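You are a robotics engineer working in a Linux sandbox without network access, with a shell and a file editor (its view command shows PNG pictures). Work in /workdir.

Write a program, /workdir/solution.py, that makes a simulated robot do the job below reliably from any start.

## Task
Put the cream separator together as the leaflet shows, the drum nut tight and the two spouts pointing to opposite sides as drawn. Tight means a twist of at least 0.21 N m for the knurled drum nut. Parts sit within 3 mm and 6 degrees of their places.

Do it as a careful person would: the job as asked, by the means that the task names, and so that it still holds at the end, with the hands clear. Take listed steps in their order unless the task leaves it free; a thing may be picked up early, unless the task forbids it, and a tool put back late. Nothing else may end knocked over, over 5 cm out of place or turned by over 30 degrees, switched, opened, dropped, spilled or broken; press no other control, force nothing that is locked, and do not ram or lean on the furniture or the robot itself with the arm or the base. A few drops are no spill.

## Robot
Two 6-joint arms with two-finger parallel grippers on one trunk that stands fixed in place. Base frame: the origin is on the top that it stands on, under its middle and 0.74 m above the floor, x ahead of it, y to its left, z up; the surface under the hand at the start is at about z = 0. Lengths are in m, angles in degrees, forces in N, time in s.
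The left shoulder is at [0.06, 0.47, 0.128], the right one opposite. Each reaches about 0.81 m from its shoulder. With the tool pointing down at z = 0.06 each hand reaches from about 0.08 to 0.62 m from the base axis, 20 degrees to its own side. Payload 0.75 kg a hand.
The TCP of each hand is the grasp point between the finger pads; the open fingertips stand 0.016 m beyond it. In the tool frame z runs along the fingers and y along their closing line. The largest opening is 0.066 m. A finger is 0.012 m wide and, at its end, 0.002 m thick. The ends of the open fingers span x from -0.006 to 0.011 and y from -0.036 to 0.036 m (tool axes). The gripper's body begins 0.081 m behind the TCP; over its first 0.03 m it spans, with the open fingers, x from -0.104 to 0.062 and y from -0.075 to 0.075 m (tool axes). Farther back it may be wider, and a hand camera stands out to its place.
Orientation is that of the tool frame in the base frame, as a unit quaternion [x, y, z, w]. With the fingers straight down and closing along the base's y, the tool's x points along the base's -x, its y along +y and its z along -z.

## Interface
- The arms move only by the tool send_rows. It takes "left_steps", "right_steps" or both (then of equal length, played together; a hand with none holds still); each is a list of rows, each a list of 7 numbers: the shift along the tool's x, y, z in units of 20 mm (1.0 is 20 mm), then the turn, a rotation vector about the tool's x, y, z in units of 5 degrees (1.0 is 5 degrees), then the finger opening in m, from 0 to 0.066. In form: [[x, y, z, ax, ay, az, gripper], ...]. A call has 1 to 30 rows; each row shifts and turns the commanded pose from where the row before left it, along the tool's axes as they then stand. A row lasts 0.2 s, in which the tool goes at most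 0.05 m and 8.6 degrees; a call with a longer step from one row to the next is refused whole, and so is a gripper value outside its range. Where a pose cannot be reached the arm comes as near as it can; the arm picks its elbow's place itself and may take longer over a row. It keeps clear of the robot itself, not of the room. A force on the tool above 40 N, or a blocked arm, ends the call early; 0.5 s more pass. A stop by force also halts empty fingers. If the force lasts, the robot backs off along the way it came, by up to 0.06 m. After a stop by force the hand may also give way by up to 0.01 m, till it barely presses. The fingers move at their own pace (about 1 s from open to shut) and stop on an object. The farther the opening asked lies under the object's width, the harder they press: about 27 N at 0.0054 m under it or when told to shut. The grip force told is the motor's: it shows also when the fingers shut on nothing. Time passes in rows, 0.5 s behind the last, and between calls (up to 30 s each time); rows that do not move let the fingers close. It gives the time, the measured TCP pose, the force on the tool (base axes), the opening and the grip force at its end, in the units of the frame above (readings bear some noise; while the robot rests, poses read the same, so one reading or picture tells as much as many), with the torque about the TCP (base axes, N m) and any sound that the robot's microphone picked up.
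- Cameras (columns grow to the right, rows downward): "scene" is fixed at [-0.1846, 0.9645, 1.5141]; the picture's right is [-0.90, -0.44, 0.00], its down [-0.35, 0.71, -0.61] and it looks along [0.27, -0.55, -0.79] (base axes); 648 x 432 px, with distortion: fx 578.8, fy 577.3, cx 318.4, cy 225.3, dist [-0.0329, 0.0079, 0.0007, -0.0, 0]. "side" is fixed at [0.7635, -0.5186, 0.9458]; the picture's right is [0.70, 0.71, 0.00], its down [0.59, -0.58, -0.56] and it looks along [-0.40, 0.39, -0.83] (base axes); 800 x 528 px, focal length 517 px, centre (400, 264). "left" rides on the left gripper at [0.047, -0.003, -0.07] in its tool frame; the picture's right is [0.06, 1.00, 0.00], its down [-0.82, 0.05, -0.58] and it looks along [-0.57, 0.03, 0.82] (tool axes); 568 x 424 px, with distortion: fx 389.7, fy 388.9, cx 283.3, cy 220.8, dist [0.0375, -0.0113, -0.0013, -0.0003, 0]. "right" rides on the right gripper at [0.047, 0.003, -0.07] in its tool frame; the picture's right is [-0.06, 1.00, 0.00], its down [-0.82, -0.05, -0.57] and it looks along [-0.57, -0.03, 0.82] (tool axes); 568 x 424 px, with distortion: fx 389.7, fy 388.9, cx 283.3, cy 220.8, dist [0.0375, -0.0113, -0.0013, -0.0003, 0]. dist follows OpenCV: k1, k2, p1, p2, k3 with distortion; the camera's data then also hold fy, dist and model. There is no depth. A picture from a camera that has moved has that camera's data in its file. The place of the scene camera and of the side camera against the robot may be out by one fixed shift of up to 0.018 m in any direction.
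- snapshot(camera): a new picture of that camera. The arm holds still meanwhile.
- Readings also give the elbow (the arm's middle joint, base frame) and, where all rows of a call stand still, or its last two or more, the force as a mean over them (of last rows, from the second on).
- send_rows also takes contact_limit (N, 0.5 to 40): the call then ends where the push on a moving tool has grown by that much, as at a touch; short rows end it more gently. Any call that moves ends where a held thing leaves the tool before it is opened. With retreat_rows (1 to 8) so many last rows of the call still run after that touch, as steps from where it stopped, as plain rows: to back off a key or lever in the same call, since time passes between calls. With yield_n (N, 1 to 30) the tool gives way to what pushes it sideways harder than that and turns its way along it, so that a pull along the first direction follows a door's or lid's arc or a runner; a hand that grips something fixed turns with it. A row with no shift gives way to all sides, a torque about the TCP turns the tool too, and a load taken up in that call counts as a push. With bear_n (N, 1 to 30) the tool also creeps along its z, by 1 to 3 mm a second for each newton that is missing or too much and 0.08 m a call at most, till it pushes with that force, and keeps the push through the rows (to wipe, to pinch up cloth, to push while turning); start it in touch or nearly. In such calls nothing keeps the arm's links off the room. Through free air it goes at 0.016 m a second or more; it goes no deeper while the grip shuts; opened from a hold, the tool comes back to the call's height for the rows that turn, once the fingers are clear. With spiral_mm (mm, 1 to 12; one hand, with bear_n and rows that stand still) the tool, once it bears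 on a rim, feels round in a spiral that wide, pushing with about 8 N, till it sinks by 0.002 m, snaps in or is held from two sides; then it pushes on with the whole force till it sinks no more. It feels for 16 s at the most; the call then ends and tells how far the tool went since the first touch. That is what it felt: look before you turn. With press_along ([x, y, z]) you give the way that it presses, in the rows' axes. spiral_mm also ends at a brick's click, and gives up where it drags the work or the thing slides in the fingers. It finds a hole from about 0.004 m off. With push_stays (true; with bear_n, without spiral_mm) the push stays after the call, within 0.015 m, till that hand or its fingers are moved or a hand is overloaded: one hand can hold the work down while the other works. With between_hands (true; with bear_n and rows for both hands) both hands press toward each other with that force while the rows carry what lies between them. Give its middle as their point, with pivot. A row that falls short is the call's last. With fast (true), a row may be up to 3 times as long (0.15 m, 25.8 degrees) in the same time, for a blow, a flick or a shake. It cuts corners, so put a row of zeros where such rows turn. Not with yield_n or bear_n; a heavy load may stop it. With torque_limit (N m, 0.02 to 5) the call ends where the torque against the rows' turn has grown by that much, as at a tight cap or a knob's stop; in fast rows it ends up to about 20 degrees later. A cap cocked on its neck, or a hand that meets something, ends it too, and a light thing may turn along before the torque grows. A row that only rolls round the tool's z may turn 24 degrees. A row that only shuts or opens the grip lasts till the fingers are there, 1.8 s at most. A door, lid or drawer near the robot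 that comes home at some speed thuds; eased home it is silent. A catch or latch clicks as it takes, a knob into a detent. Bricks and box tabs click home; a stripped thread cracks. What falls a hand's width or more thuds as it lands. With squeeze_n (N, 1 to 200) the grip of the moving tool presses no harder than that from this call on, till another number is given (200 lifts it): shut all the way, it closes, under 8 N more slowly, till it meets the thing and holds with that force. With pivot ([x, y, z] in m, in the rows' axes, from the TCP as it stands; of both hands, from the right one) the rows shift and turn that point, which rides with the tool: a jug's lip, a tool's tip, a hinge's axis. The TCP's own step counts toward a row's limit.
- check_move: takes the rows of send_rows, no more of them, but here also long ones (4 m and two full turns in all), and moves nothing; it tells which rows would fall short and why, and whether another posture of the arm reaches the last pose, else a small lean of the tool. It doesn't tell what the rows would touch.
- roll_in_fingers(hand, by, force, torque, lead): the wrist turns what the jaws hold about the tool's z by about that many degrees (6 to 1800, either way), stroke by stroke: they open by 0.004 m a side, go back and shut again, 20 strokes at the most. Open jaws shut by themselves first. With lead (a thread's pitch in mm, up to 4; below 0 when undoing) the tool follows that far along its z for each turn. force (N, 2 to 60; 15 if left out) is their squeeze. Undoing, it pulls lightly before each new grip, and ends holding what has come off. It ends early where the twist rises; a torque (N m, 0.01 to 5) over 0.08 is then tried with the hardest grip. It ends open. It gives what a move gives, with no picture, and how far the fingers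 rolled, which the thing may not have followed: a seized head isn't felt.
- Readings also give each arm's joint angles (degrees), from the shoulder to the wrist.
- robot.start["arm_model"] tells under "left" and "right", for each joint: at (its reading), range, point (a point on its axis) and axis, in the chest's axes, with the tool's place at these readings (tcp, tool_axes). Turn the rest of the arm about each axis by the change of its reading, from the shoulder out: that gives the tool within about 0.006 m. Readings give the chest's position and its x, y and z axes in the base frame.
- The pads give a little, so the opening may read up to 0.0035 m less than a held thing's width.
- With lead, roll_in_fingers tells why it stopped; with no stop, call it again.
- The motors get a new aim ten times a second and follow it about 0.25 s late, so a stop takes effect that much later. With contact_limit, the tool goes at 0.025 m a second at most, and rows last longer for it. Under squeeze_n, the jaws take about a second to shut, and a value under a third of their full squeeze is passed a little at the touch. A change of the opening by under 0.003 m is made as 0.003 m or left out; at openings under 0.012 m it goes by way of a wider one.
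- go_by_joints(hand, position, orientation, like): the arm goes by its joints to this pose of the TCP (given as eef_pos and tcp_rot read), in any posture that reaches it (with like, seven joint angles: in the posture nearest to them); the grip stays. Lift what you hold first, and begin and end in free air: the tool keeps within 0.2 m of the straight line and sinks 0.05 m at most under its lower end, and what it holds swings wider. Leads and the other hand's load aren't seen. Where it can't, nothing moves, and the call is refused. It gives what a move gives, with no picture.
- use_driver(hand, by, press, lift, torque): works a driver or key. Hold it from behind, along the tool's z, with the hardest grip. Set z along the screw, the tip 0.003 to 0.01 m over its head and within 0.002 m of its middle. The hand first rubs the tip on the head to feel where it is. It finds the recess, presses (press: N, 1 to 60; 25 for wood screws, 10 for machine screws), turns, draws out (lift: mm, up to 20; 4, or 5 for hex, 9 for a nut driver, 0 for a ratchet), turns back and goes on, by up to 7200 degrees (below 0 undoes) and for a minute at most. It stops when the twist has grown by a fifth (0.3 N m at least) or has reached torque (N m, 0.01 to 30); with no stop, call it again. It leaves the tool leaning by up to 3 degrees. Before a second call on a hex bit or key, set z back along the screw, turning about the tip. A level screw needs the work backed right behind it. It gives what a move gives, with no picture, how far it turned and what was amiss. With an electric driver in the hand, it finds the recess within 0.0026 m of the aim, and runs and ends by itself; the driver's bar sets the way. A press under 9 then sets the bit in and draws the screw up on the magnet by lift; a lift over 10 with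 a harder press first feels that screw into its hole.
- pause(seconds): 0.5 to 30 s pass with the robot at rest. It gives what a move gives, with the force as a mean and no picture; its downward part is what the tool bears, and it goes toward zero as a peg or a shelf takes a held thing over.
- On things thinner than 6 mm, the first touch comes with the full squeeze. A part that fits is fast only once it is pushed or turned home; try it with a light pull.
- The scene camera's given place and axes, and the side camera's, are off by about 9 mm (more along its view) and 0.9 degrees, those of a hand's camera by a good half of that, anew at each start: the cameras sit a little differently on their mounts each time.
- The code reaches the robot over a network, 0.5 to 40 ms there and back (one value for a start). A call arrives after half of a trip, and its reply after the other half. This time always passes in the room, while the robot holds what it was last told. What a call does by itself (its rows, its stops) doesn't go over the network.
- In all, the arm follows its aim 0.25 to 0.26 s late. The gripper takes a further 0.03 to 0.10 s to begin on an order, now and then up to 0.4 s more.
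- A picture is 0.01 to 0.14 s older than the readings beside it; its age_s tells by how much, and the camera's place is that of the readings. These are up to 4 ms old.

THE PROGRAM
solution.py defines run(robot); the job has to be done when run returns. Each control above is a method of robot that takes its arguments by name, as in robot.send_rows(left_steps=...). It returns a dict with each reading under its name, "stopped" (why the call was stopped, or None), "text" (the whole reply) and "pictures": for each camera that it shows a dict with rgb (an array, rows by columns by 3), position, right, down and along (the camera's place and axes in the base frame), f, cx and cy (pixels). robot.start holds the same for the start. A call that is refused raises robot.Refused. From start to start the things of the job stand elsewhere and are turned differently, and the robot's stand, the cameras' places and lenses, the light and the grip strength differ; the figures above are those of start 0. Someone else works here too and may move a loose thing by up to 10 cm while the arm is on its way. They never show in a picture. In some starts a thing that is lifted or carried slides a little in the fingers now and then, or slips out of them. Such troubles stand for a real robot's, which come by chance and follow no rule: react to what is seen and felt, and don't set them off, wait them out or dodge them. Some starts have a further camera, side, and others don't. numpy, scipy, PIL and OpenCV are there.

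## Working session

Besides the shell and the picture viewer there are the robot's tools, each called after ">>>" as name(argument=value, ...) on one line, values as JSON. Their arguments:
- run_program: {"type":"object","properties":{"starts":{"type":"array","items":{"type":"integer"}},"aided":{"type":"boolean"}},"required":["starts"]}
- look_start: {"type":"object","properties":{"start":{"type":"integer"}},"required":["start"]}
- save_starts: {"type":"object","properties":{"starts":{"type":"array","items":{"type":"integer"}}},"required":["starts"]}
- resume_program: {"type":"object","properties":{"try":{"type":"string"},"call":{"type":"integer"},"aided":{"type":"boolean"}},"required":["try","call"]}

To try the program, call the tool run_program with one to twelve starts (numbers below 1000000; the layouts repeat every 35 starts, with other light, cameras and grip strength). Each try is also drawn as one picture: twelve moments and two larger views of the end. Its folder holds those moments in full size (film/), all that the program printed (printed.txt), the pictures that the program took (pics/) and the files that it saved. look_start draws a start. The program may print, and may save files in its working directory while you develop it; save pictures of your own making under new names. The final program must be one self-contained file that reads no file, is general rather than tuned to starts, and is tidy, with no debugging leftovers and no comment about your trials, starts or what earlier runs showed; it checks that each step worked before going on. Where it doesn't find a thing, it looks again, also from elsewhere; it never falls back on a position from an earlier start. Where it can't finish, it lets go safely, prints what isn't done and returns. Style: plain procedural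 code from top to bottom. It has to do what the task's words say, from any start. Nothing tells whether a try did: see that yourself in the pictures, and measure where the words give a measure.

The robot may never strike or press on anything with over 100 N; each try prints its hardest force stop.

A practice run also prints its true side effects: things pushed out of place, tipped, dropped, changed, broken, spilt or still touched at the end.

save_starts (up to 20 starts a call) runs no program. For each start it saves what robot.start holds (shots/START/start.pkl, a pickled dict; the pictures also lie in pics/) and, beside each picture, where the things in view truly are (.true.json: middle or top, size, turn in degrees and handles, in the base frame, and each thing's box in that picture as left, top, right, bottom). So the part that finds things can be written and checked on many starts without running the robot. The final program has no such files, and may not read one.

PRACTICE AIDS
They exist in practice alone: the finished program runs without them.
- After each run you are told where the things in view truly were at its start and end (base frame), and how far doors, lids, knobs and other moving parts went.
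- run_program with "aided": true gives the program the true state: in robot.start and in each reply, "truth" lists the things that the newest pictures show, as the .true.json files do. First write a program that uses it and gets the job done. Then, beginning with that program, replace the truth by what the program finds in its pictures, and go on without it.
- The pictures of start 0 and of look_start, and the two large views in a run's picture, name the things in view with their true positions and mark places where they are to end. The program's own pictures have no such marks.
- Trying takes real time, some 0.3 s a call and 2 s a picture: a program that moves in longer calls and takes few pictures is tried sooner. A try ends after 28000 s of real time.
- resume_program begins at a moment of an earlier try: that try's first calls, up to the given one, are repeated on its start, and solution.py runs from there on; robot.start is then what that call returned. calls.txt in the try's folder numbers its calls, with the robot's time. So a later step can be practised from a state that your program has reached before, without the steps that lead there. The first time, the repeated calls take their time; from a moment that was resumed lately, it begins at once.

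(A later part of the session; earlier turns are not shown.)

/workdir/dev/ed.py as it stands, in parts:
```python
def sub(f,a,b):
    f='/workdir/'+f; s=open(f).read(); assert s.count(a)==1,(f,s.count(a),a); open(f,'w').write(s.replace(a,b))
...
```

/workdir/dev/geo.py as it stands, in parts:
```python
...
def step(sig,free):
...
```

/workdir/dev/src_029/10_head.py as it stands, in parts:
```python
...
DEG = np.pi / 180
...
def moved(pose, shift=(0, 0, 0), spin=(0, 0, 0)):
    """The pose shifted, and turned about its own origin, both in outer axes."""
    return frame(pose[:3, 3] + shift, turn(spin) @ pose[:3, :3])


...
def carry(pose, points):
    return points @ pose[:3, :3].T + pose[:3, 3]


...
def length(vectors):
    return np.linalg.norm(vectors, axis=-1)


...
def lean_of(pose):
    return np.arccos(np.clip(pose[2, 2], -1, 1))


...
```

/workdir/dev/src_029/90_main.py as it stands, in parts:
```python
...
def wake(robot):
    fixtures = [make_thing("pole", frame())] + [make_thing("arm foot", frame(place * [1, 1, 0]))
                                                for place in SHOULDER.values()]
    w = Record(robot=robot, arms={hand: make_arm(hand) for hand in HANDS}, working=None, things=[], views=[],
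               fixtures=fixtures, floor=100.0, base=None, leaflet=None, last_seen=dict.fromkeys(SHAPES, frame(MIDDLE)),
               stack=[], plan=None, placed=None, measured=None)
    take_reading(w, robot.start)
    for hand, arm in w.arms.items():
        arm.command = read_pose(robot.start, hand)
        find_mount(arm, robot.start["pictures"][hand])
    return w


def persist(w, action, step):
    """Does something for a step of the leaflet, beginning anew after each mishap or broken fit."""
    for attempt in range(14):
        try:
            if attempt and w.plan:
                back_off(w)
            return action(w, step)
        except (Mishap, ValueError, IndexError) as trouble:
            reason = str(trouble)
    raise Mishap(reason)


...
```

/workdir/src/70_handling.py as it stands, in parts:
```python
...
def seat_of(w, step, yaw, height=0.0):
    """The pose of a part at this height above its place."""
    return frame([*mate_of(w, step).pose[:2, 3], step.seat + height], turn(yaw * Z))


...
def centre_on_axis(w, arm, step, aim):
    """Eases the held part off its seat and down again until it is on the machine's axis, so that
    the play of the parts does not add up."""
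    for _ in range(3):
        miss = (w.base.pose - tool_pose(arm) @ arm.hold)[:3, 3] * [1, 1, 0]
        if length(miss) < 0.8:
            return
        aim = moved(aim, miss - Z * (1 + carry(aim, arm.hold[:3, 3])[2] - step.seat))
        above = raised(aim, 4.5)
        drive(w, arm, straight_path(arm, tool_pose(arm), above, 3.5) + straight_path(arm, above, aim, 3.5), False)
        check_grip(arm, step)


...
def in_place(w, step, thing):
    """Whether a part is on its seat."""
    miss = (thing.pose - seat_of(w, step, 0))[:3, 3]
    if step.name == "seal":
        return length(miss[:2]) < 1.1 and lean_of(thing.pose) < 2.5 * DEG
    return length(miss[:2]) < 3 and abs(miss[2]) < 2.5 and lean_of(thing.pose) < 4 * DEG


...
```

```bash
cd /workdir; cat src/10_head.py src/35_room.py src/40_motion.py
```

```text
"""Puts the cream separator together.

All parts are found and measured by fitting their outlines in the pictures of the hand cameras.
The same fits calibrate the arms. Lengths are in mm and angles in radians unless a name or a
comment says otherwise; a pose is a 4 x 4 matrix.
"""
from types import SimpleNamespace as Record

import cv2
import numpy as np
from scipy.sparse.csgraph import dijkstra
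from scipy.spatial import cKDTree
from scipy.spatial.transform import Rotation

DEG = np.pi / 180
X, Y, Z = np.eye(3)
HANDS = ("left", "right")


class Mishap(Exception):
    """Something did not go as meant; the step in hand is begun again."""


# ---------------------------------------------------------------------------------------------
# Poses and kinematics

SHOULDER = {"left": np.array([60.0, 470.0, 128.0]), "right": np.array([60.0, -470.0, 128.0])}
JOINT_SIGNS = {"left": np.array([-1, 1, 1, -1, 1, -1]), "right": np.ones(6)}
UPPER_ARM = np.array([60.0, 0.0, 300.0])
FOREARM = 300.0
WRIST_TO_TOOL = 199.7
JOINT_RANGE = np.array([[-170, -100, 16, -165, 12, -170], [170, 67, 172, 165, 123, 170]]) * DEG


def frame(position=(0, 0, 0), rotation=np.eye(3)):
    pose = np.eye(4)
    pose[:3, :3], pose[:3, 3] = rotation, position
    return pose


def turn(vector):
    """The rotation matrix of a rotation vector."""
    return cv2.Rodrigues(np.array(vector, float))[0]


def turn_between(start, end):
    """The rotation vector, in outer axes, that takes one pose's axes to another's."""
    return Rotation.from_matrix(end[:3, :3] @ start[:3, :3].T).as_rotvec()


def moved(pose, shift=(0, 0, 0), spin=(0, 0, 0)):
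    """The pose shifted, and turned about its own origin, both in outer axes."""
    return frame(pose[:3, 3] + shift, turn(spin) @ pose[:3, :3])


def raised(pose, height):
    return moved(pose, height * Z)


def turned_about(pose, centre, spin):
    return frame(centre, turn(spin)) @ frame(-centre) @ pose


def carry(pose, points):
    return points @ pose[:3, :3].T + pose[:3, 3]


def local(pose, points):
    return (points - pose[:3, 3]) @ pose[:3, :3]


def invert(pose):
    return np.linalg.inv(pose)


def length(vectors):
    return np.linalg.norm(vectors, axis=-1)


def unit(vectors):
    return vectors / np.maximum(length(vectors), 1e-12)[..., None]


def wrap(angle):
    return (angle + np.pi) % (2 * np.pi) - np.pi


def yaw_of(pose):
    return np.arctan2(pose[1, 0] - pose[0, 1], pose[0, 0] + pose[1, 1])


def lean_of(pose):
    return np.arccos(np.clip(pose[2, 2], -1, 1))


def aligned(pose, other):
    """The pose moved onto the origin and z axis of another, without a turn about that axis."""
    axis = np.cross(pose[:3, 2], other[:3, 2])
    angle = np.arctan2(length(axis), pose[:3, 2] @ other[:3, 2])
    return frame(other[:3, 3], turn(unit(axis) * angle) @ pose[:3, :3])


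def pointing(yaw, tilt):
    """Tool axes with a level closing line and the fingers tilted from straight down toward yaw."""
    return turn(yaw * Z) @ turn((np.pi - tilt) * Y)


def grid(*axes):
    return np.stack(np.meshgrid(*axes, indexing="ij"), -1).reshape(-1, len(axes)).astype(float)


def span(half, step):
    count = int(round(half / step))
    return np.arange(-count, count + 1) * step


def chain(hand, q):
    """The tool's pose at these joint angles, each joint's axis, and a point on each axis."""
    waist = turn(q[0] * Z)
    upper = waist @ turn(q[1] * Y)
    fore = upper @ turn(q[2] * Y)
    rolled = fore @ turn(q[3] * Z)
    tool = rolled @ turn(q[4] * Y) @ turn(q[5] * Z)
    shoulder = SHOULDER[hand]
    elbow = shoulder + upper @ UPPER_ARM
    wrist = elbow + FOREARM * fore[:, 2]
    axes = np.array([Z, waist[:, 1], waist[:, 1], fore[:, 2], rolled[:, 1], tool[:, 2]])
    points = np.array([shoulder, shoulder, elbow, wrist, wrist, wrist])
    return frame(wrist + WRIST_TO_TOOL * tool[:, 2], tool), axes, points


def unchain(hand, pose):
    """The joint angles for a tool pose, elbow up; None where the arm is too short."""
    wrist = pose[:3, 3] - WRIST_TO_TOOL * pose[:3, 2] - SHOULDER[hand]
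    upper, crook = length(UPPER_ARM), np.arctan2(UPPER_ARM[0], UPPER_ARM[2])
    cosine = (wrist @ wrist - upper ** 2 - FOREARM ** 2) / (2 * upper * FOREARM)
    if abs(cosine) > 1:
        return None
    bend = np.arccos(cosine)
    waist = np.arctan2(wrist[1], wrist[0])
    rise = (np.arctan2(length(wrist[:2]), wrist[2])
            - np.arctan2(FOREARM * np.sin(bend), upper + FOREARM * cosine))
    rest = (turn(waist * Z) @ turn((rise + bend) * Y)).T @ pose[:3, :3]
    return np.array([waist, rise - crook, bend + crook, np.arctan2(rest[1, 2], rest[0, 2]),
                     np.arccos(np.clip(rest[2, 2], -1, 1)), np.arctan2(rest[2, 1], -rest[2, 0])])


def true_joints(arm):
    return arm.read + arm.offsets


def tool_pose(arm, q=None):
    """Where the tool truly is, by the arm's calibration."""
    return arm.stand @ chain(arm.hand, true_joints(arm) if q is None else q)[0]


def joints_for(arm, pose):
    """The true joint angles that put the tool at this pose; None if they are out of range."""
    q = unchain(arm.hand, invert(arm.stand) @ pose)
    return q if q is not None and joint_room(arm, q) > 0 else None


def joint_room(arm, q):
    """How far the nearest joint is from the end of its range."""
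    read = q - arm.offsets
    return min((read - JOINT_RANGE[0]).min(), (JOINT_RANGE[1] - read).min(), q[2] - 24 * DEG, read[2] - 22 * DEG)


def read_pose(reading, hand):
    return frame(1000 * np.array(reading[hand + "_eef_pos"]),
                 Rotation.from_quat(reading[hand + "_tcp_rot"]).as_matrix())


def read_joints(reading, hand):
    """The joint readings, made finer with the help of the pose reading."""
    q = np.array(reading[hand + "_joint angles"])[[0, 1, 3, 4, 5, 6]] * DEG * JOINT_SIGNS[hand]
    pose, axes, points = chain(hand, q)
    told = read_pose(reading, hand)
    rows = np.vstack([np.cross(axes, pose[:3, 3] - points).T, axes.T * 900, np.eye(6) * 1200])
    gaps = np.r_[told[:3, 3] - pose[:3, 3], turn_between(pose, told) * 900, np.zeros(6)]
    return q + np.linalg.lstsq(rows * np.r_[[10] * 3, [1] * 9][:, None],
                               gaps * np.r_[[10] * 3, [1] * 9], rcond=None)[0]


# ---------------------------------------------------------------------------------------------
# Keeping clear of things

TIPS = np.array([3.9, 0.0, 16.0])      # the middle between the fingertips, in the tool's frame
FAR = 40.0                             # wider gaps all count the same
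HAND_BOXES = np.array([[(-22, -76, -108), (24, 76, -81)], [(24, -12, -92), (64, 12, -66)],
                       [(-106, -32, -145), (-22, 32, -83)], [(-40, -35, -230), (35, 35, -108)]], float)


def box_points(box, step=16):
    points = grid(*[np.linspace(low, high, int((high - low) / step) + 2) for low, high in box.T])
    return points[((points == box[0]) | (points == box[1])).any(1)]


def hand_points(opening, tips=True):
    """Points all over the hand, in the tool's frame."""
    points = [box_points(box) for box in HAND_BOXES]
    for back in (0, 6) * tips + (12, 18, 25, 33, 42, 52, 62, 74, 86):
        flare = min(back, 60)
        across = np.linspace(-1 - 0.37 * flare, 8.8 + 0.2 * flare + 10 * (back > 50), 3 + back // 25)
        faces = opening / 2 + np.array([0.1 * flare, 1.5 + 0.433 * flare])
        points.append(grid(across, np.r_[faces, -faces], [TIPS[2] - back]))
    return np.vstack(points)


def shape_points(form):
    """Points all over a shape, in its own frame."""
    points = [] if form.box is None else [box_points(form.box, 12)]
    for start, end in zip(form.profile, form.profile[1:]):
        for r, z in np.linspace(start, end, int(length(end - start) / 15) + 1, endpoint=False):
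            angles = np.linspace(0, 2 * np.pi, int(r / 2.2) + 5)
            points.append(np.c_[r * np.cos(angles), r * np.sin(angles), np.full(len(angles), z)])
    return np.vstack(points)


def load_points(arm):
    """Points all over the hand and what it holds."""
    points = hand_points(arm.width if arm.held else max(arm.opening, arm.width))
    return np.vstack([points, carry(arm.hold, shape_points(arm.held.shape))]) if arm.held else points


def gaps_to(thing, points):
    """How far each point is from a thing."""
    form, own = thing.shape, local(thing.pose, points)
    gaps = np.full(points.shape[:-1], FAR)
    if len(form.profile):
        if form.distances is None:
            free = np.ones((int(2 * (form.height + 2 * FAR)), int(2 * (form.radius + FAR))), np.uint8)
            cv2.fillPoly(free, [np.round(2 * (form.closed + [0, FAR])).astype(np.int32)], 0)
            form.distances = cv2.distanceTransform(free, cv2.DIST_L2, 5) / 2
        rows, columns = form.distances.shape
        gaps = form.distances[np.clip(2 * (own[..., 2] + FAR) + 0.5, 0, rows - 1).astype(int),
                              np.minimum(2 * np.hypot(own[..., 0], own[..., 1]) + 0.5, columns - 1).astype(int)]
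    if form.box is not None:
        gaps = np.minimum(gaps, length(own - np.clip(own, *form.box)))
    return gaps


def present(w, *but):
    return [thing for thing in w.things if thing.state != "gone" and not any(thing is other for other in but)]


def other_arm(w, arm):
    return w.arms[HANDS[1 - HANDS.index(arm.hand)]]


def arm_points(arm, q, cloud):
    """Points all over the forearm, and those of a cloud that rides with the tool."""
    tool, axes, joints = chain(arm.hand, q)
    sides = 35 * np.array([axes[2], np.cross(axes[2], axes[3])])
    forearm = np.linspace(joints[2], joints[3], 11)[:, None] + np.vstack([sides, -sides])
    return carry(arm.stand, np.vstack([carry(tool, cloud), forearm.reshape(-1, 3)]))


def foot_gap(arm, q, cloud):
    """How far the hand is from the space around the arm's foot that the robot, going by its
    readings, does not let it enter."""
    points = carry(chain(arm.hand, q - arm.offsets)[0], cloud) - SHOULDER[arm.hand] * [1, 1, 0]
    return max(np.maximum(length(points[:, :2]) - 119, points[:, 2] - 85).min(), 0)


def room(w, arm, path, cloud, *but):
    """For each of these joint angles, the narrowest gap between the arm and what is around it."""
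    points = np.array([arm_points(arm, q, cloud) for q in path])
    low, high = points.min((0, 1)), points.max((0, 1))
    gaps = np.minimum(points[..., 2].min(1) - w.floor, FAR)
    gaps = np.minimum(gaps, [foot_gap(arm, q, cloud) if q[2] > 125 * DEG else FAR for q in path])
    for thing in present(w, arm.held, *but) + w.fixtures:
        form = thing.shape
        middle = carry(thing.pose, Z * form.height / 2)
        if form.box is not None or (length(middle - np.clip(middle, low, high))
                                    < np.hypot(form.radius, form.height / 2) + FAR):
            gaps = np.minimum(gaps, gaps_to(thing, points).min(1) - 5 * (thing.name == "tap"))
    other = other_arm(w, arm)
    if other.held:
        tree = cKDTree(arm_points(other, true_joints(other), load_points(other)))
        gaps = np.minimum(gaps, tree.query(points, distance_upper_bound=2 * FAR)[0].min(1) - 20)
    return gaps


# ---------------------------------------------------------------------------------------------
# Moving the soft arms

WIDE = 66.0
SAG = np.array([0, -0.22, -0.11, -1.0, -0.7, 0]) * DEG        # per N m of weight on the joint
FRICTION = np.array([0.17, 0.49, 0.82, 0.16, 0.33, 0.23]) * DEG
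FRICTION_PER_LOAD = np.array([0, 0.1, -0.09, 0, 0, 0]) * DEG
LEAST_MOVE = np.array([0.05, 0.06, 0.06, 0.1, 0.08, 0.1]) * DEG   # a joint sticks on anything less
ROW_SHIFT, ROW_TURN = 48.0, 8.3 * DEG
MARGIN = 20.0                                                 # the gap that is kept on the way


def make_arm(hand):
    return Record(hand=hand, read=None, width=WIDE, opening=WIDE, command=None, lost=True,
                  goal=None, side=np.zeros(6), trail=np.zeros((2, 6)), twist=0.0,
                  errors=np.zeros(17), offsets=np.zeros(6), stand=np.eye(4),
                  told_mount=None, seen_mount=None, mount=None, mount_quality=-1.0, blank=None,
                  held=None, hold=None, unsure=None)


def take_reading(w, reading):
    for hand, arm in w.arms.items():
        arm.read = read_joints(reading, hand)
        arm.width = 1000 * reading[hand + "_gripper_width"]
        arm.twist = read_pose(reading, hand)[:3, 2] @ reading[hand + "_moment"]
    return reading


def trailing(arm, q):
    """How far each joint's aim has to be ahead of the joint to move it backward and forward."""
    pose, axes, points = chain(arm.hand, q)
    shoulder, elbow, wrist = points[1:4]
    centres = np.array([(shoulder + elbow) / 2, (elbow + wrist) / 2, wrist + 80 * pose[:3, 2]])
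    masses = np.array([0.8, 0.7, 0.8]) * (np.arange(3) >= np.array([[3], [0], [1], [2], [2], [3]]))
    levers = np.einsum("jm,jmk->jk", masses, centres - points[:, None]) / 1000
    load = (np.cross(levers, -9.81 * Z) * axes).sum(1)
    friction = FRICTION + FRICTION_PER_LOAD * np.abs(load)
    return SAG * load + np.array([-friction, friction]) + arm.trail


def renew_aim(w, arm):
    """In free air, sets the arm's aim outright, since rows drift and after a stop it is known only roughly."""
    try:
        take_reading(w, w.robot.go_by_joints(
            hand=arm.hand, position=(arm.command[:3, 3] / 1000).tolist(),
            orientation=Rotation.from_matrix(arm.command[:3, :3]).as_quat().tolist(),
            like=np.insert(arm.read * JOINT_SIGNS[arm.hand] / DEG, 2, 0).tolist()))
        arm.lost, arm.goal = False, None
    except w.robot.Refused:
        pass


def send_poses(w, arm, poses, **options):
    """Sends the arm's aim through these poses."""
    rows, aims = [], [arm.command]
    for pose in poses:
        shift, spin = pose[:3, 3] - aims[-1][:3, 3], turn_between(aims[-1], pose)
        count = int(max(length(shift) / ROW_SHIFT, length(spin) / ROW_TURN)) + 1
        for _ in range(count):
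            axes = aims[-1][:3, :3]
            rows.append(np.r_[shift @ axes / 20 / count, spin @ axes / (5 * DEG) / count,
                              arm.opening / 1000].round(9).tolist())
            aims.append(moved(aims[-1], shift / count, spin / count))
    for first in range(0, len(rows), 30):
        before = chain(arm.hand, arm.read)[0]
        reading = take_reading(w, w.robot.send_rows(**{arm.hand + "_steps": rows[first:first + 30]}, **options))
        now = chain(arm.hand, arm.read)[0]
        if "bear_n" in options:
            aims[-1] = moved(aims[first], now[:3, 3] - before[:3, 3], turn_between(before, now))
            arm.lost, arm.goal = True, None
        elif reading["stopped"] or (len(rows) > 1 and "out of reach" in reading["text"]):
            arm.command, arm.lost, arm.goal = now, True, None
            raise Mishap((reading["stopped"] or "the arm fell short").split(";")[0])
    arm.command = aims[-1]


def drive(w, arm, path, free=True):
    """Takes the arm through these true joint angles, aiming ahead by what each joint trails.
    In free air it learns from where the arm ends."""
    if arm.goal is None:
        arm.goal, arm.side = arm.read, np.zeros(6)
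    goals, aims = [arm.goal], []
    for q in path:
        goal = q - arm.offsets
        going = np.abs(goal - arm.goal) > LEAST_MOVE
        arm.goal, arm.side = np.where(going, goal, arm.goal), np.where(going, np.sign(goal - arm.goal), arm.side)
        back, forth = trailing(arm, goal)
        aims.append(goal + (forth + back) / 2 + arm.side * (forth - back) / 2)
        goals.append(arm.goal)
    send_poses(w, arm, [chain(arm.hand, aim)[0] for aim in aims + aims[-1:]])
    if free and not arm.lost:
        ways = np.ptp(goals, axis=0)
        miss = np.clip(goal - arm.read, -DEG, DEG) * (ways > 0)
        arm.trail += np.where([arm.side < 0, arm.side > 0], 0.5, 0.25 if ways.max() > 10 * DEG else 0.0) * miss


def set_fingers(w, arm, opening, squeeze=200):
    arm.opening = opening
    send_poses(w, arm, [arm.command], squeeze_n=squeeze)


def eased(count):
    """Shares of a way for so many rows, with a soft start and end."""
    speeds = np.minimum(np.minimum(np.arange(count) + 0.7, np.arange(count)[::-1] + 0.35), 2)
    return np.cumsum(speeds) / speeds.sum()


def joint_path(arm, start, end):
    """Joint angles from start to end, moving all joints evenly."""
    poses = [tool_pose(arm, q) for q in np.linspace(start, end, 4)]
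    far = sum(max(length(b[:3, 3] - a[:3, 3]) / 36, length(turn_between(a, b)) / (7.4 * DEG))
              for a, b in zip(poses, poses[1:]))
    return [start + (end - start) * share for share in eased(int(far + 2.5))]


def straight_path(arm, start, end, pace):
    """Joint angles along the straight line between two tool poses, at so many mm a row."""
    shift, spin = end[:3, 3] - start[:3, 3], turn_between(start, end)
    far = max(length(shift) / pace, length(spin) / (5 * DEG))
    path = [joints_for(arm, moved(start, shift * share, spin * share)) for share in eased(int(far + 2.2))]
    if any(q is None for q in path):
        raise Mishap("a place is out of reach")
    return path


def glide(w, arm, pose, pace=12.0, free=True):
    """Moves the tool straight to a pose."""
    drive(w, arm, straight_path(arm, tool_pose(arm), pose, pace), free)


def rise(w, arm, pose, height, free=False):
    """Takes the tool straight up to so high above this pose, or as far as the arm reaches."""
    for height in np.arange(height, 3, -3):
        if joints_for(arm, raised(pose, height)) is not None:
            return glide(w, arm, raised(pose, height), 7, free)


def run_up(arm, pose, point, height):
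    """A pose above this one from which all joints come to it in motion, so that none sticks.
    The given point of the tool comes straight down."""
    centre = carry(pose, point)
    outward = unit((centre - SHOULDER[arm.hand]) * [1, 1, 0])
    return raised(turned_about(pose, centre, 1.2 * DEG * outward), height)


def settle(w, arm, pose, point, across, up, tries=5):
    """Comes down to a pose again and again, until a point of the tool is near enough to its place."""
    for attempt in range(tries):
        miss = carry(pose, point) - carry(tool_pose(arm), point)
        if length(miss[:2]) < across * (1 + 0.12 * attempt) and abs(miss[2]) < up:
            return
        start = run_up(arm, pose, point, 9)
        drive(w, arm, straight_path(arm, tool_pose(arm), start, 12) + straight_path(arm, start, pose, 3.5))


def lifted(arm, q, height, reach):
    """Joint angles with the tool at least this high and the wrist at most this far out."""
    pose = chain(arm.hand, q)[0]
    pose[2, 3] = max(pose[2, 3], height)
    wrist = pose[:3, 3] - WRIST_TO_TOOL * pose[:3, 2] - SHOULDER[arm.hand]
    reach = min(reach, np.sqrt(max(588 ** 2 - wrist[2] ** 2, 100)))
    pose[:2, 3] -= unit(wrist[:2]) * max(length(wrist[:2]) - reach, 0)
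    q = unchain(arm.hand, pose)
    return np.clip(q, *(JOINT_RANGE + arm.offsets + np.array([[3], [-3]]) * DEG))


def waypoints(arm, q):
    """Joint angles to pass on a way from or to these: higher, nearer to the shoulder, or aside."""
    pose = tool_pose(arm, q)
    shifts = np.vstack([grid((-80, 0, 80), (-80, 0, 80), (5, 50)), grid((-35, 0, 35), (-35, 0, 35), [20]),
                        np.outer((-50, -110, -170), pose[:3, 2])])
    aside = [joints_for(arm, moved(pose, shift)) for shift in shifts]
    return ([lifted(arm, q, *limits) for limits in grid((110, 160, 210, 260, 320, 380), (600, 400, 280))]
            + [q for q in aside if q is not None and joint_room(arm, q) > 3 * DEG])


def clear_way(w, arm, start, goal):
    """The shortest path that keeps the margin to everything, or most of it, if there is one. Near
    its ends the gap may be as narrow as it is there."""
    cloud = load_points(arm)
    stops = np.array([start, goal, *np.unique(np.round(waypoints(arm, start) + waypoints(arm, goal), 3), axis=0)])
    places, ends = np.array([tool_pose(arm, q)[:3, 3] for q in stops]), room(w, arm, stops[:2], cloud)

    def margins(path):
        ways = length(np.array([tool_pose(arm, q)[:3, 3] for q in path])[:, None] - places[:2])
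        return room(w, arm, path, cloud) / np.clip((0.7 * ends + 0.2 * ways).min(1), 1, MARGIN)

    rows = 2.5 + np.maximum(length(places[:, None] - places) / 36, np.abs(stops[:, None] - stops).max(2) / (7 * DEG))
    kept, checked = np.minimum.outer(*[np.r_[1, margins(stops[1:])]] * 2), set()
    for least in (1, 0.7, 0.4):
        while (onward := dijkstra(rows * (kept >= least), indices=1, return_predecessors=True)[1])[0] >= 0:
            legs = [(0, onward[0])]
            while legs[-1][1] != 1:
                legs.append((legs[-1][1], onward[legs[-1][1]]))
            for a, b in set(legs) - checked:
                kept[a, b] = kept[b, a] = margins(np.linspace(stops[a], stops[b], int(2 * rows[a, b]))[1:]).min()
                checked.add((a, b))
            if all(kept[leg] >= least for leg in legs):
                return [q for a, b in legs for q in joint_path(arm, stops[a], stops[b])]
    return None


def travel(w, arm, pose):
    """Takes the tool to a pose, clear of everything. Where it is hemmed in, it first goes straight up."""
    if arm.lost:
        renew_aim(w, arm)
    goal = joints_for(arm, pose)
    if goal is None:
        raise Mishap("a place is out of reach")
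    for _ in range(4):
        path = clear_way(w, arm, true_joints(arm), goal)
        if path:
            return drive(w, arm, path)
        if room(w, arm, [true_joints(arm)], load_points(arm))[0] > MARGIN:
            break
        rise(w, arm, tool_pose(arm), 35)
    raise Mishap("there is no clear way")


def around_shoulder(arm, bearing, reach, height, yaw=0.0, tilt=0.0):
    return frame(SHOULDER[arm.hand] * [1, 1, 0] + turn(bearing * Z) @ [reach, 0, height],
                 pointing(bearing + yaw, tilt))


def park(w, arm):
    travel(w, arm, around_shoulder(arm, 0, 260, 260))


def take_turn(w, arm):
    """Makes this the arm that works; the other one waits at its own side."""
    if w.working is not None and w.working is not arm:
        park(w, w.working)
    w.working = arm
    return arm
```

```bash
cd /workdir; grep -h "CENTRED" runs/029*/notes.txt | cut -c1-220 | head -70; sed -n 1,200p dev/harness.py 2>/dev/null | grep -n "CENTRED" ; ls dev | head -100
```

```text
81 148   CENTRED skim spout 0 from [0.15 0.67 0.9 ] to [0.15 0.67 0.9 ] F [8.4, 9.8, 0.8]
103 184   CENTRED cream spout 1 from [-0.19  1.76  0.45] to [-0.11 -0.28  0.41] F [5.1, 8.0, 1.1]
124 224   CENTRED chamber 0 from [ 0.46 -0.31  0.07] to [ 0.46 -0.31  0.07] F [7.6, 9.8, 3.1]
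143 260   CENTRED float 1 from [0.95 0.48 0.37] to [-0.04 -0.18 -0.16] F [7.8, 10.2, 3.8]
167 301   CENTRED bowl 0 from [ 0.27 -0.53 -1.24] to [ 0.27 -0.53 -1.24] F [0.1, -0.1, 5.0]
189 342   CENTRED tap 0 from [ 0.33  0.12 -0.07] to [ 0.33  0.12 -0.07] F [6.5, 9.8, 6.1]
69 142   CENTRED skim spout 0 from [-0.52  0.33 -0.52] to [-0.52  0.33 -0.52] F [1.3, 2.7, 9.9]
107 216   CENTRED cream spout 1 from [1.1  0.57 0.45] to [ 0.39 -0.28  1.41] F [4.7, 9.5, 1.9]
143 279   CENTRED chamber 0 from [-0.13 -0.69  1.18] to [-0.13 -0.69  1.18] F [5.7, 8.5, 2.4]
169 329   CENTRED float 3 from [1.39 0.03 0.64] to [-1.35  0.33  0.67] F [6.5, -12.0, 4.3]
197 386   CENTRED bowl 0 from [-0.67  0.06  0.76] to [-0.67  0.06  0.76] F [3.2, 9.9, 3.6]
220 428   CENTRED tap 0 from [-0.27 -0.19  0.91] to [-0.27 -0.19  0.91] F [3.7, 7.5, 5.4]
57 113   CENTRED skim spout 0 from [-0.21 -0.2   0.53] to [-0.21 -0.2   0.53] F [2.0, 0.3, 8.7]
79 149   CENTRED cream spout 0 from [-0.15  0.24  0.9 ] to [-0.15  0.24  0.9 ] F [9.9, 10.4, 3.4]
102 193   CENTRED chamber 0 from [0.25 0.14 1.78] to [0.25 0.14 1.78] F [6.5, 8.4, 3.7]
123 234   CENTRED float 3 from [-1.01  0.09  0.72] to [ 0.72 -1.97  0.9 ] F [0.4, 1.2, -2.5]
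146 276   CENTRED bowl 0 from [-0.55  0.4   0.91] to [-0.55  0.4   0.91] F [7.9, 9.6, 4.4]
168 319   CENTRED tap 2 from [-0.97 -0.05  0.14] to [-0.26 -0.26  0.74] F [9.1, 9.9, 6.0]
82 155   CENTRED skim spout 3 from [0.67 0.74 0.63] to [-0.66  0.16  0.5 ] F [4.0, 4.1, 12.9]
108 200   CENTRED cream spout 1 from [-1.01  0.05  0.71] to [ 0.61 -0.35  0.84] F [8.5, 8.4, 2.5]
131 243   CENTRED chamber 1 from [ 0.87 -0.1   0.98] to [-0.54 -0.39  2.7 ] F [8.6, 7.5, 3.6]
157 291   CENTRED float 3 from [ 0.83 -1.31  0.32] to [-0.21  0.7   1.28] F [7.0, -9.1, 3.7]
182 338   CENTRED bowl 0 from [-0.07  0.13 -0.1 ] to [-0.07  0.13 -0.1 ] F [8.6, 8.7, 4.2]
202 376   CENTRED tap 0 from [-0.17  0.23  0.25] to [-0.17  0.23  0.25] F [6.2, 8.4, 5.7]
117 198   CENTRED skim spout 0 from [0.07 0.15 0.32] to [0.07 0.15 0.32] F [2.4, 3.3, 12.5]
141 240   CENTRED cream spout 1 from [0.98 0.42 0.46] to [ 0.46 -0.58  0.42] F [3.4, 2.8, 10.5]
163 280   CENTRED chamber 0 from [ 0.05 -0.36  0.61] to [ 0.05 -0.36  0.61] F [7.5, 8.4, 3.0]
185 314   CENTRED chamber 0 from [ 0.6  -0.31  0.51] to [ 0.6  -0.31  0.51] F [8.6, 7.1, 3.0]
222 383   CENTRED float 0 from [0.39 0.56 0.88] to [0.39 0.56 0.88] F [8.6, 10.0, 4.3]
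244 422   CENTRED bowl 0 from [ 0.55  0.55 -0.25] to [ 0.55  0.55 -0.25] F [7.3, 6.7, 2.6]
263 456   CENTRED tap 0 from [-0.02  0.32  0.9 ] to [-0.02  0.32  0.9 ] F [6.7, 7.1, 5.9]
86 164   CENTRED skim spout 3 from [-0.73 -0.52  0.62] to [ 0.92 -1.    0.64] F [7.2, 11.9, 2.7]
118 223   CENTRED cream spout 3 from [2.28 0.6  0.17] to [-1.04 -1.17  0.56] F [-1.9, -1.6, -3.3]
149 281   CENTRED chamber 3 from [-1.45 -1.    0.39] to [ 0.99 -0.62  2.76] F [3.6, 5.3, 2.8]
176 333   CENTRED float 3 from [ 0.72 -1.14  0.13] to [ 0.52 -0.77 -0.02] F [0.0, 1.3, 4.8]
205 386   CENTRED bowl 3 from [-1.04 -0.35 -0.25] to [-0.83  1.34  0.11] F [8.8, 10.5, 5.0]
233 440   CENTRED tap 3 from [-0.61  0.78 -0.35] to [1.5  0.85 1.14] F [1.7, -5.1, 0.5]
63 130   CENTRED skim spout 0 from [-0.75  0.1   0.66] to [-0.75  0.1   0.66] F [9.4, 12.2, 5.1]
89 173   CENTRED cream spout 3 from [-0.95  1.1   0.55] to [-0.17  0.41  0.76] F [2.5, 3.6, -1.0]
126 235   CENTRED chamber 0 from [-0.27  0.15  1.61] to [-0.27  0.15  1.61] F [8.7, 11.0, 5.7]
151 280   CENTRED float 0 from [ 0.6  -0.19  1.22] to [ 0.6  -0.19  1.22] F [0.4, -1.9, 7.3]
181 340   CENTRED bowl 3 from [-0.    1.29  0.39] to [ 0.74 -1.03  0.12] F [7.2, 9.8, 4.9]
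203 387   CENTRED tap 1 from [-0.56 -2.67  1.06] to [-0.28  0.    1.08] F [7.4, 9.1, 6.3]
70 137   CENTRED skim spout 0 from [-0.25 -0.45 -1.31] to [-0.25 -0.45 -1.31] F [1.2, 2.6, 4.3]
91 177   CENTRED cream spout 0 from [0.47 0.31 1.1 ] to [0.47 0.31 1.1 ] F [4.6, 7.8, 1.3]
113 217   CENTRED chamber 1 from [0.12 1.14 0.95] to [-0.67 -0.19  1.3 ] F [6.5, 9.6, 4.8]
136 260   CENTRED float 1 from [-1.28  0.05  0.35] to [0.57 0.34 0.48] F [1.0, 1.6, 7.3]
160 305   CENTRED bowl 1 from [-0.81 -0.05  0.19] to [-0.65 -0.44  0.31] F [4.5, 8.3, 2.8]
183 352   CENTRED tap 0 from [-0.51 -0.31  0.45] to [-0.51 -0.31  0.45] F [6.2, -8.6, 5.0]
105:_wrap('centre_on_axis', lambda r, b, w, arm, step, aim: _note('  CENTRED', step.name, _R.n - b[0], 'from', b[1], 'to', _off(w, arm, step), 'F', _R.last[arm.hand + '_force']), lambda w, arm, step, aim: (_R.n, _off(w, arm, step)))
acc.py
build.sh
cal0.py
calls.py
crop.py
dyn0.py
dyn1.py
dyn2.py
e1.py
e2.py
e3.py
e36.py
e4.py
e5.py
e6.py
ed.py
exp1.py
exp2.py
exp3.py
exp4.py
exp5.py
exp6.py
fac.pkl
fake.py
feas.py
fing.py
geo.pkl
geo.py
harness.py
kerr.py
kin.py
lay.py
layouts.json
leaf.py
logs.py
mont.py
nt.sh
p1.py
plot.py
quant.py
rect.py
refine.py
shapes.py
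src_021
src_022
src_022a
src_022b
src_023
src_024
src_025
src_027
src_029
src_bak1
t1.py
t10.py
t11.py
t12.py
t13.py
t14.py
t15.py
t16.py
t17.py
t18.py
t19.py
t2.py
t20.py
t21.py
t22.py
t23.py
t24.py
t25.py
t26.py
t27.py
t28.py
t29.py
t3.py
t30.py
t31.py
t32.py
t33.py
t34.py
t35.py
t36.py
t37.py
t4.py
t40.py
t41.py
t5.py
t6.py
t7.py
t8.py
t9.py
truth.pkl
v
vis0.py
x0.pkl
```

```bash
cd /workdir; python dev/t40.py '029*' 1 | head -80; cat dev/build.sh
```

```text
skim spout
  029_start101 first [0.1 0.1 1.3] last [0.1 0.7 0.9] seen [-0.4  0.6] diff [-0.5 -0.1] abs [-0.4  0.6] ('right', '21', '25')
  029_start104 first [-0.9 -0.3  4.5] last [-0.5  0.3 -0.5] seen [0.3 0. ] diff [ 0.8 -0.3] abs [0.3 0. ] ('right', '0', '128')
  029_start115 first [-0.3 -0.7  1.1] last [-0.2 -0.2  0.5] seen [ 0.5 -0.1] diff [0.7 0.1] abs [ 0.5 -0.1] ('right', '0', '119')
  029_start84 first [0.5 0.6 0.6] last [0.7 0.7 0.6] seen [-0.7 -0.1] diff [-1.3 -0.8] abs [-0.7 -0.1] ('right', '0', '-21')
  029_start86 first [0.4 0.5 4. ] last [0.1 0.1 0.3] seen [0.3 0. ] diff [ 0.2 -0.1] abs [0.3 0. ] ('right', '0', '119')
  029_start87 first [-0.7 -0.6  0.6] last [-0.7 -0.5  0.6] seen [ 0.5 -0.9] diff [ 1.2 -0.3] abs [ 0.5 -0.9] ('right', '21', '15')
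  029_start94 first [0.2 0.1 3. ] last [-0.8  0.1  0.7] seen [-0.4  0. ] diff [ 0.3 -0.1] abs [-0.4  0. ] ('right', '7', '122')
  029_start96 first [-0.1 -0.7  1.7] last [-0.2 -0.5 -1.3] seen [-0.1 -0.2] diff [0.2 0.3] abs [-0.1 -0.2] ('right', '0', '126')
 n 8 last mean [-0.2  0.1] sd [0.5 0.4] seen mean [ 0.  -0.1] sd [0.4 0.4] diff sd [0.8 0.3] corr [np.float64(-0.48), np.float64(0.74)] abs>2.5: 0 max 1.0
cream spout
  029_start101 first [-0.   0.8  2.4] last [0.2 1.2 0.5] seen [ 0.6 -0.7] diff [ 0.3 -2. ] abs [ 0.2 -0.2] ('right', '28', '35')
  029_start104 first [-0.1  0.1  1.9] last [0.3 0.3 0.5] seen [-0.4 -0.6] diff [-0.7 -0.9] abs [ 0.4 -0.4] ('right', '0', '128')
  029_start115 first [-0.6  0.1  1.4] last [-0.5  0.2  0.9] seen [-0.9 -0.1] diff [-0.4 -0.3] abs [-0.5 -0.1] ('right', '7', '29')
  029_start84 first [-0.2 -0.1  1.9] last [-0.3  0.1  0.7] seen [ 1.1 -0.4] diff [ 1.4 -0.5] abs [ 0.5 -0.5] ('right', '7', '19')
  029_start86 first [ 0.1 -0.   6.3] last [0.7 0.3 0.5] seen [-0.3 -0.2] diff [-1.  -0.6] abs [ 0.  -0.1] ('right', '7', '19')
  029_start87 first [0.6 0.6 5.1] last [1.7 1.5 0.2] seen [-0.6 -0.9] diff [-2.4 -2.4] abs [-0.8 -1.8] ('right', '28', '35')
  029_start94 first [-1.4 -0.1  2.8] last [-0.5  0.9  0.6] seen [0. 0.] diff [ 0.6 -0.8] abs [-0.4  0.2] ('right', '21', '22')
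  029_start96 first [-0.1  0.4  2. ] last [0.5 0.3 1.1] seen [0.2 0.3] diff [-0.3 -0. ] abs [0.1 0.2] ('right', '7', '117')
 n 8 last mean [0.3 0.6] sd [0.7 0.5] seen mean [-0.  -0.4] sd [0.6 0.4] diff sd [1.1 0.8] corr [np.float64(-0.3), np.float64(-0.55)] abs>2.5: 0 max 1.9
chamber
  029_start101 first [-0.1  0.2  2.5] last [ 0.2 -0.   0.1] seen [0.6 0.1] diff [0.4 0.1] abs [ 0.9 -0.2] ('right', '35', '45')
  029_start104 first [-0.1 -0.2  3.7] last [-0.4 -0.2  1.2] seen [-0.2 -0.1] diff [0.2 0.1] abs [ 0.1 -0.6] ('right', '0', '48')
  029_start115 first [ 0.5 -0.1  1.4] last [0.7 0.2 1.8] seen [0.  0.3] diff [-0.7  0.1] abs [-0.2  0.2] ('right', '7', '-1')
  029_start84 first [-0.1  0.6  3.8] last [0.4 0.4 1. ] seen [-0.8 -0.3] diff [-1.1 -0.7] abs [-0.3 -0.7] ('right', '14', '29')
  029_start86 first [-0.1 -0.4  2.8] last [ 0.  -0.2  0.6] seen [4.6 0.5] diff [4.6 0.7] abs [4.7 0.1] ('right', '7', '-11')
  029_start86 first [-0.3 -0.2  4. ] last [0.1 0.2 0.5] seen [0.  0.7] diff [-0.1  0.4] abs [0.7 0.1] ('right', '21', '49')
  029_start87 first [-0.8  0.1  1.7] last [-0.7  0.7  0.4] seen [ 0.8 -0.1] diff [ 1.4 -0.8] abs [ 0.3 -1.4] ('right', '28', '25')
  029_start94 first [ 0.3 -0.5  4.5] last [-0.  -0.3  1.6] seen [ 0.2 -0.4] diff [ 0.2 -0.1] abs [0.  0.2] ('right', '21', '82')
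  029_start96 first [-0.1  0.7  1.3] last [0.1 0.9 0.9] seen [-0.7 -0.6] diff [-0.8 -1.5] abs [-0.7 -0.3] ('right', '14', '97')
 n 9 last mean [0.  0.2] sd [0.4 0.4] seen mean [0.5 0. ] sd [1.5 0.4] diff sd [1.6 0.6] corr [np.float64(-0.12), np.float64(-0.31)] abs>2.5: 1 max 4.7
float
  029_start101 first [-0.4  0.1  4.6] last [0.1 0.7 0.4] seen [ 0.4 -0.9] diff [ 0.3 -1.5] abs [ 1.  -0.9] ('right', '35', '55')
  029_start104 first [1.3 0.1 4.5] last [1.3 0.6 0.6] seen [-1.7 -0.4] diff [-3. -1.] abs [-1.7 -0.8] ('left', '28', '-65')
  029_start115 first [-0.8 -0.2  5.8] last [-0.9 -0.1  0.7] seen [ 0.7 -1.7] diff [ 1.6 -1.6] abs [ 0.6 -1.6] ('right', '14', '49')
  029_start84 first [ 0.1 -0.6  8.3] last [ 1.1 -0.8  0.3] seen [-0.   0.8] diff [-1.1  1.5] abs [-0.2  0.2] ('left', '42', '-57')
  029_start86 first [-1.  -0.   2.7] last [-0.5  0.5  0.9] seen [-0.7 -0.1] diff [-0.1 -0.6] abs [ 0.2 -0. ] ('right', '14', '49')
  029_start87 first [0.2 0.3 7.2] last [0.2 0.2 0.1] seen [ 1.5 -0.3] diff [ 1.3 -0.4] abs [ 1.3 -1.2] ('right', '35', '55')
  029_start94 first [-0.1  0.6  4.2] last [ 0.6 -0.4  1.2] seen [ 1.2 -0.4] diff [0.7 0. ] abs [ 1.3 -0.1] ('left', '49', '-54')
  029_start96 first [-0.5  0.2  3.9] last [-0.6  0.3  0.3] seen [-1.6  1.5] diff [-1.   1.2] abs [-2.7  1.6] ('right', '28', '57')
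 n 8 last mean [0.2 0.1] sd [0.7 0.5] seen mean [-0.  -0.2] sd [1.1 0.9] diff sd [1.4 1.1] corr [np.float64(-0.07), np.float64(-0.17)] abs>2.5: 1 max 3.1
bowl
  029_start101 first [-0.2  0.7  4.8] last [-0.4 -0.5 -1.2] seen [-0.2 -0.2] diff [0.2 0.3] abs [ 0.5 -0.3] ('right', '35', '25')
  029_start104 first [-0.9  0.2  0.9] last [-0.7  0.4  0.8] seen [-0.3  0.4] diff [ 0.4 -0.1] abs [-0.3 -0. ] ('right', '7', '88')
  029_start115 first [-0.9 -0.2  2.6] last [-0.5  0.4  0.9] seen [-1.2 -0.5] diff [-0.7 -1. ] abs [-1.3 -0.6] ('right', '14', '-11')
  029_start84 first [0.2 0.4 2.7] last [ 0.   0.5 -0.1] seen [-0.4  0.2] diff [-0.4 -0.3] abs [-0.5 -0.2] ('right', '21', '19')
  029_start86 first [-0.8  0.   3.5] last [-0.4  0.5 -0.2] seen [-1.1 -0.1] diff [-0.7 -0.6] abs [-0.2 -0.1] ('right', '21', '19')
  029_start87 first [-0.9  0.6 -0.2] last [-0.9  0.6 -0.2] seen [-0.4  1.5] diff [0.5 0.9] abs [-0.5  0.6] ('right', '35', '85')
  029_start94 first [-0.   1.1  0.5] last [0.  0.9 0.4] seen [ 0.1 -2. ] diff [ 0.1 -2.9] abs [ 0.1 -1.9] ('right', '28', '12')
  029_start96 first [ 0.3 -0.7  3. ] last [ 0.3 -0.1  0.2] seen [ 0.4 -0.9] diff [ 0.1 -0.8] abs [-0.7 -0.8] ('right', '21', '96')
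 n 8 last mean [-0.3  0.3] sd [0.4 0.4] seen mean [-0.4 -0.2] sd [0.5 1. ] diff sd [0.5 1.1] corr [np.float64(0.48), np.float64(-0.03)] abs>2.5: 0 max 1.9
tap
  029_start101 first [-0.3  0.5 16.2] last [ 0.2  1.  -0.2] seen [1.2 1.5] diff [1.  0.5] abs [1.1 0.5] ('right', '49', '55')
  029_start104 first [ 0.3  0.  14.9] last [-0.4 -0.2  0.3] seen [0.1 0.3] diff [0.5 0.5] abs [-0.5 -0.2] ('right', '35', '58')
  029_start115 first [ 0.1  0.3 13.2] last [-0.   0.4  0.1] seen [0.4 0.8] diff [0.5 0.4] abs [-0.3  0.3] ('right', '28', '49')
  029_start84 first [ 0.2  0.6 14.7] last [ 0.2  0.4 -0.4] seen [0.4 0.6] diff [0.2 0.2] abs [-0.4  0.1] ('right', '35', '49')
  029_start86 first [-0.5  0.2 16.1] last [-0.2  0.4  0.3] seen [0.8 1.1] diff [1.  0.7] abs [0.2 0.8] ('right', '35', '49')
  029_start87 first [-0.1 -0.1 14.9] last [ 0.4 -0.4 -0.1] seen [ 0.9 -1.3] diff [ 0.5 -0.9] abs [ 0.1 -0.5] ('left', '35', '-52')
  029_start94 first [-0.9  0.3 17.4] last [-0.5 -0.3  0.9] seen [0.6 1.3] diff [1.1 1.6] abs [ 0.2 -1.1] ('right', '42', '52')
  029_start96 first [ 0.4 -0.7 15.5] last [ 0.2  0.4 -0. ] seen [ 0.5 -0.7] diff [ 0.3 -1. ] abs [-0.6 -0.5] ('left', '42', '-58')
 n 8 last mean [-0.   0.2] sd [0.3 0.4] seen mean [0.6 0.4] sd [0.3 0.9] diff sd [0.3 0.8] corr [np.float64(0.44), np.float64(0.5)] abs>2.5: 0 max 1.2
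#!/bin/bash
# usage: dev/build.sh "dict(stop='done1', resume='...')" [extra.py]
cd /workdir; (cat src/[1-8]*.py; sed -z 's/for step in STEPS:\n            persist(w, do_step/for step in STEPS[len(w.stack):]:\n            persist(w, do_step/; s/for step in STEPS:\n            if step.yaw/for step in STEPS[:]:\n            if step.yaw/' src/90_main.py; echo; echo "_CFG = ${1:-dict()}"; cat $2 dev/harness.py) > solution.py; python -m py_compile solution.py
```

```bash
cd /workdir; cat > /tmp/ed1.py <<'EOF'
import sys; sys.path.insert(0,'dev')
from ed import sub
sub('src/70_handling.py', "aim = moved(aim, miss - Z * (1 + carry(aim, arm.hold[:3, 3])[2] - step.seat))",
    "aim = moved(aim, 0.6 * miss - Z * (1 + carry(aim, arm.hold[:3, 3])[2] - step.seat))")
sub('src/70_handling.py', '''    """Whether a part is on its seat."""
    miss = (thing.pose - seat_of(w, step, 0))[:3, 3]
    if step.name == "seal":
        return length(miss[:2]) < 1.1 and lean_of(thing.pose) < 2.5 * DEG
''', '''    """Whether a part is on its seat. At the first attempts, one with play has to be well centred."""
    miss = (thing.pose - seat_of(w, step, 0))[:3, 3]
    if step.name == "seal":
        return length(miss[:2]) < 1.1 and lean_of(thing.pose) < 2.5 * DEG
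    if step.play and w.attempt < 3 and length((thing.pose - w.base.pose)[:2, 3]) > 2.4:
        return False
''')
sub('src/90_main.py', "stack=[], plan=None, placed=None, measured=None)", "stack=[], plan=None, placed=None, measured=None, attempt=0)")
sub('src/90_main.py', '''    for attempt in range(14):
        try:
            if attempt and w.plan:
''', '''    for attempt in range(14):
        w.attempt = attempt
        try:
            if attempt and w.plan:
''')
EOF
cat dev/ed.py; python /tmp/ed1.py; diff -r src dev/src_029
```

```text
def sub(f,a,b):
    f='/workdir/'+f; s=open(f).read(); assert s.count(a)==1,(f,s.count(a),a); open(f,'w').write(s.replace(a,b))
def redo(f,name,text):
    import re
    f='/workdir/'+f; s=open(f).read(); m=re.search(r'^def '+name+r'\(.*?(?=^\S|\Z)',s[:],re.S|re.M)
    a=s.index('def '+name+'(') if s.startswith('def '+name+'(') else s.index('\ndef '+name+'(')+1
    m=re.search(r'\n\n\n(?=\S)',s[a:]); b=a+m.start() if m else len(s.rstrip('\n'))
    open(f,'w').write(s[:a]+text.strip('\n')+s[b:] if text.strip() else s[:a-3]+s[b:])
diff -r src/70_handling.py dev/src_029/70_handling.py
448c448
<         aim = moved(aim, 0.6 * miss - Z * (1 + carry(aim, arm.hold[:3, 3])[2] - step.seat))
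---
>         aim = moved(aim, miss - Z * (1 + carry(aim, arm.hold[:3, 3])[2] - step.seat))
652c652
<     """Whether a part is on its seat. At the first attempts, one with play has to be well centred."""
---
>     """Whether a part is on its seat."""
656,657d655
<     if step.play and w.attempt < 3 and length((thing.pose - w.base.pose)[:2, 3]) > 2.4:
<         return False
diff -r src/90_main.py dev/src_029/90_main.py
11c11
<                stack=[], plan=None, placed=None, measured=None, attempt=0)
---
>                stack=[], plan=None, placed=None, measured=None)
22d21
<         w.attempt = attempt
```

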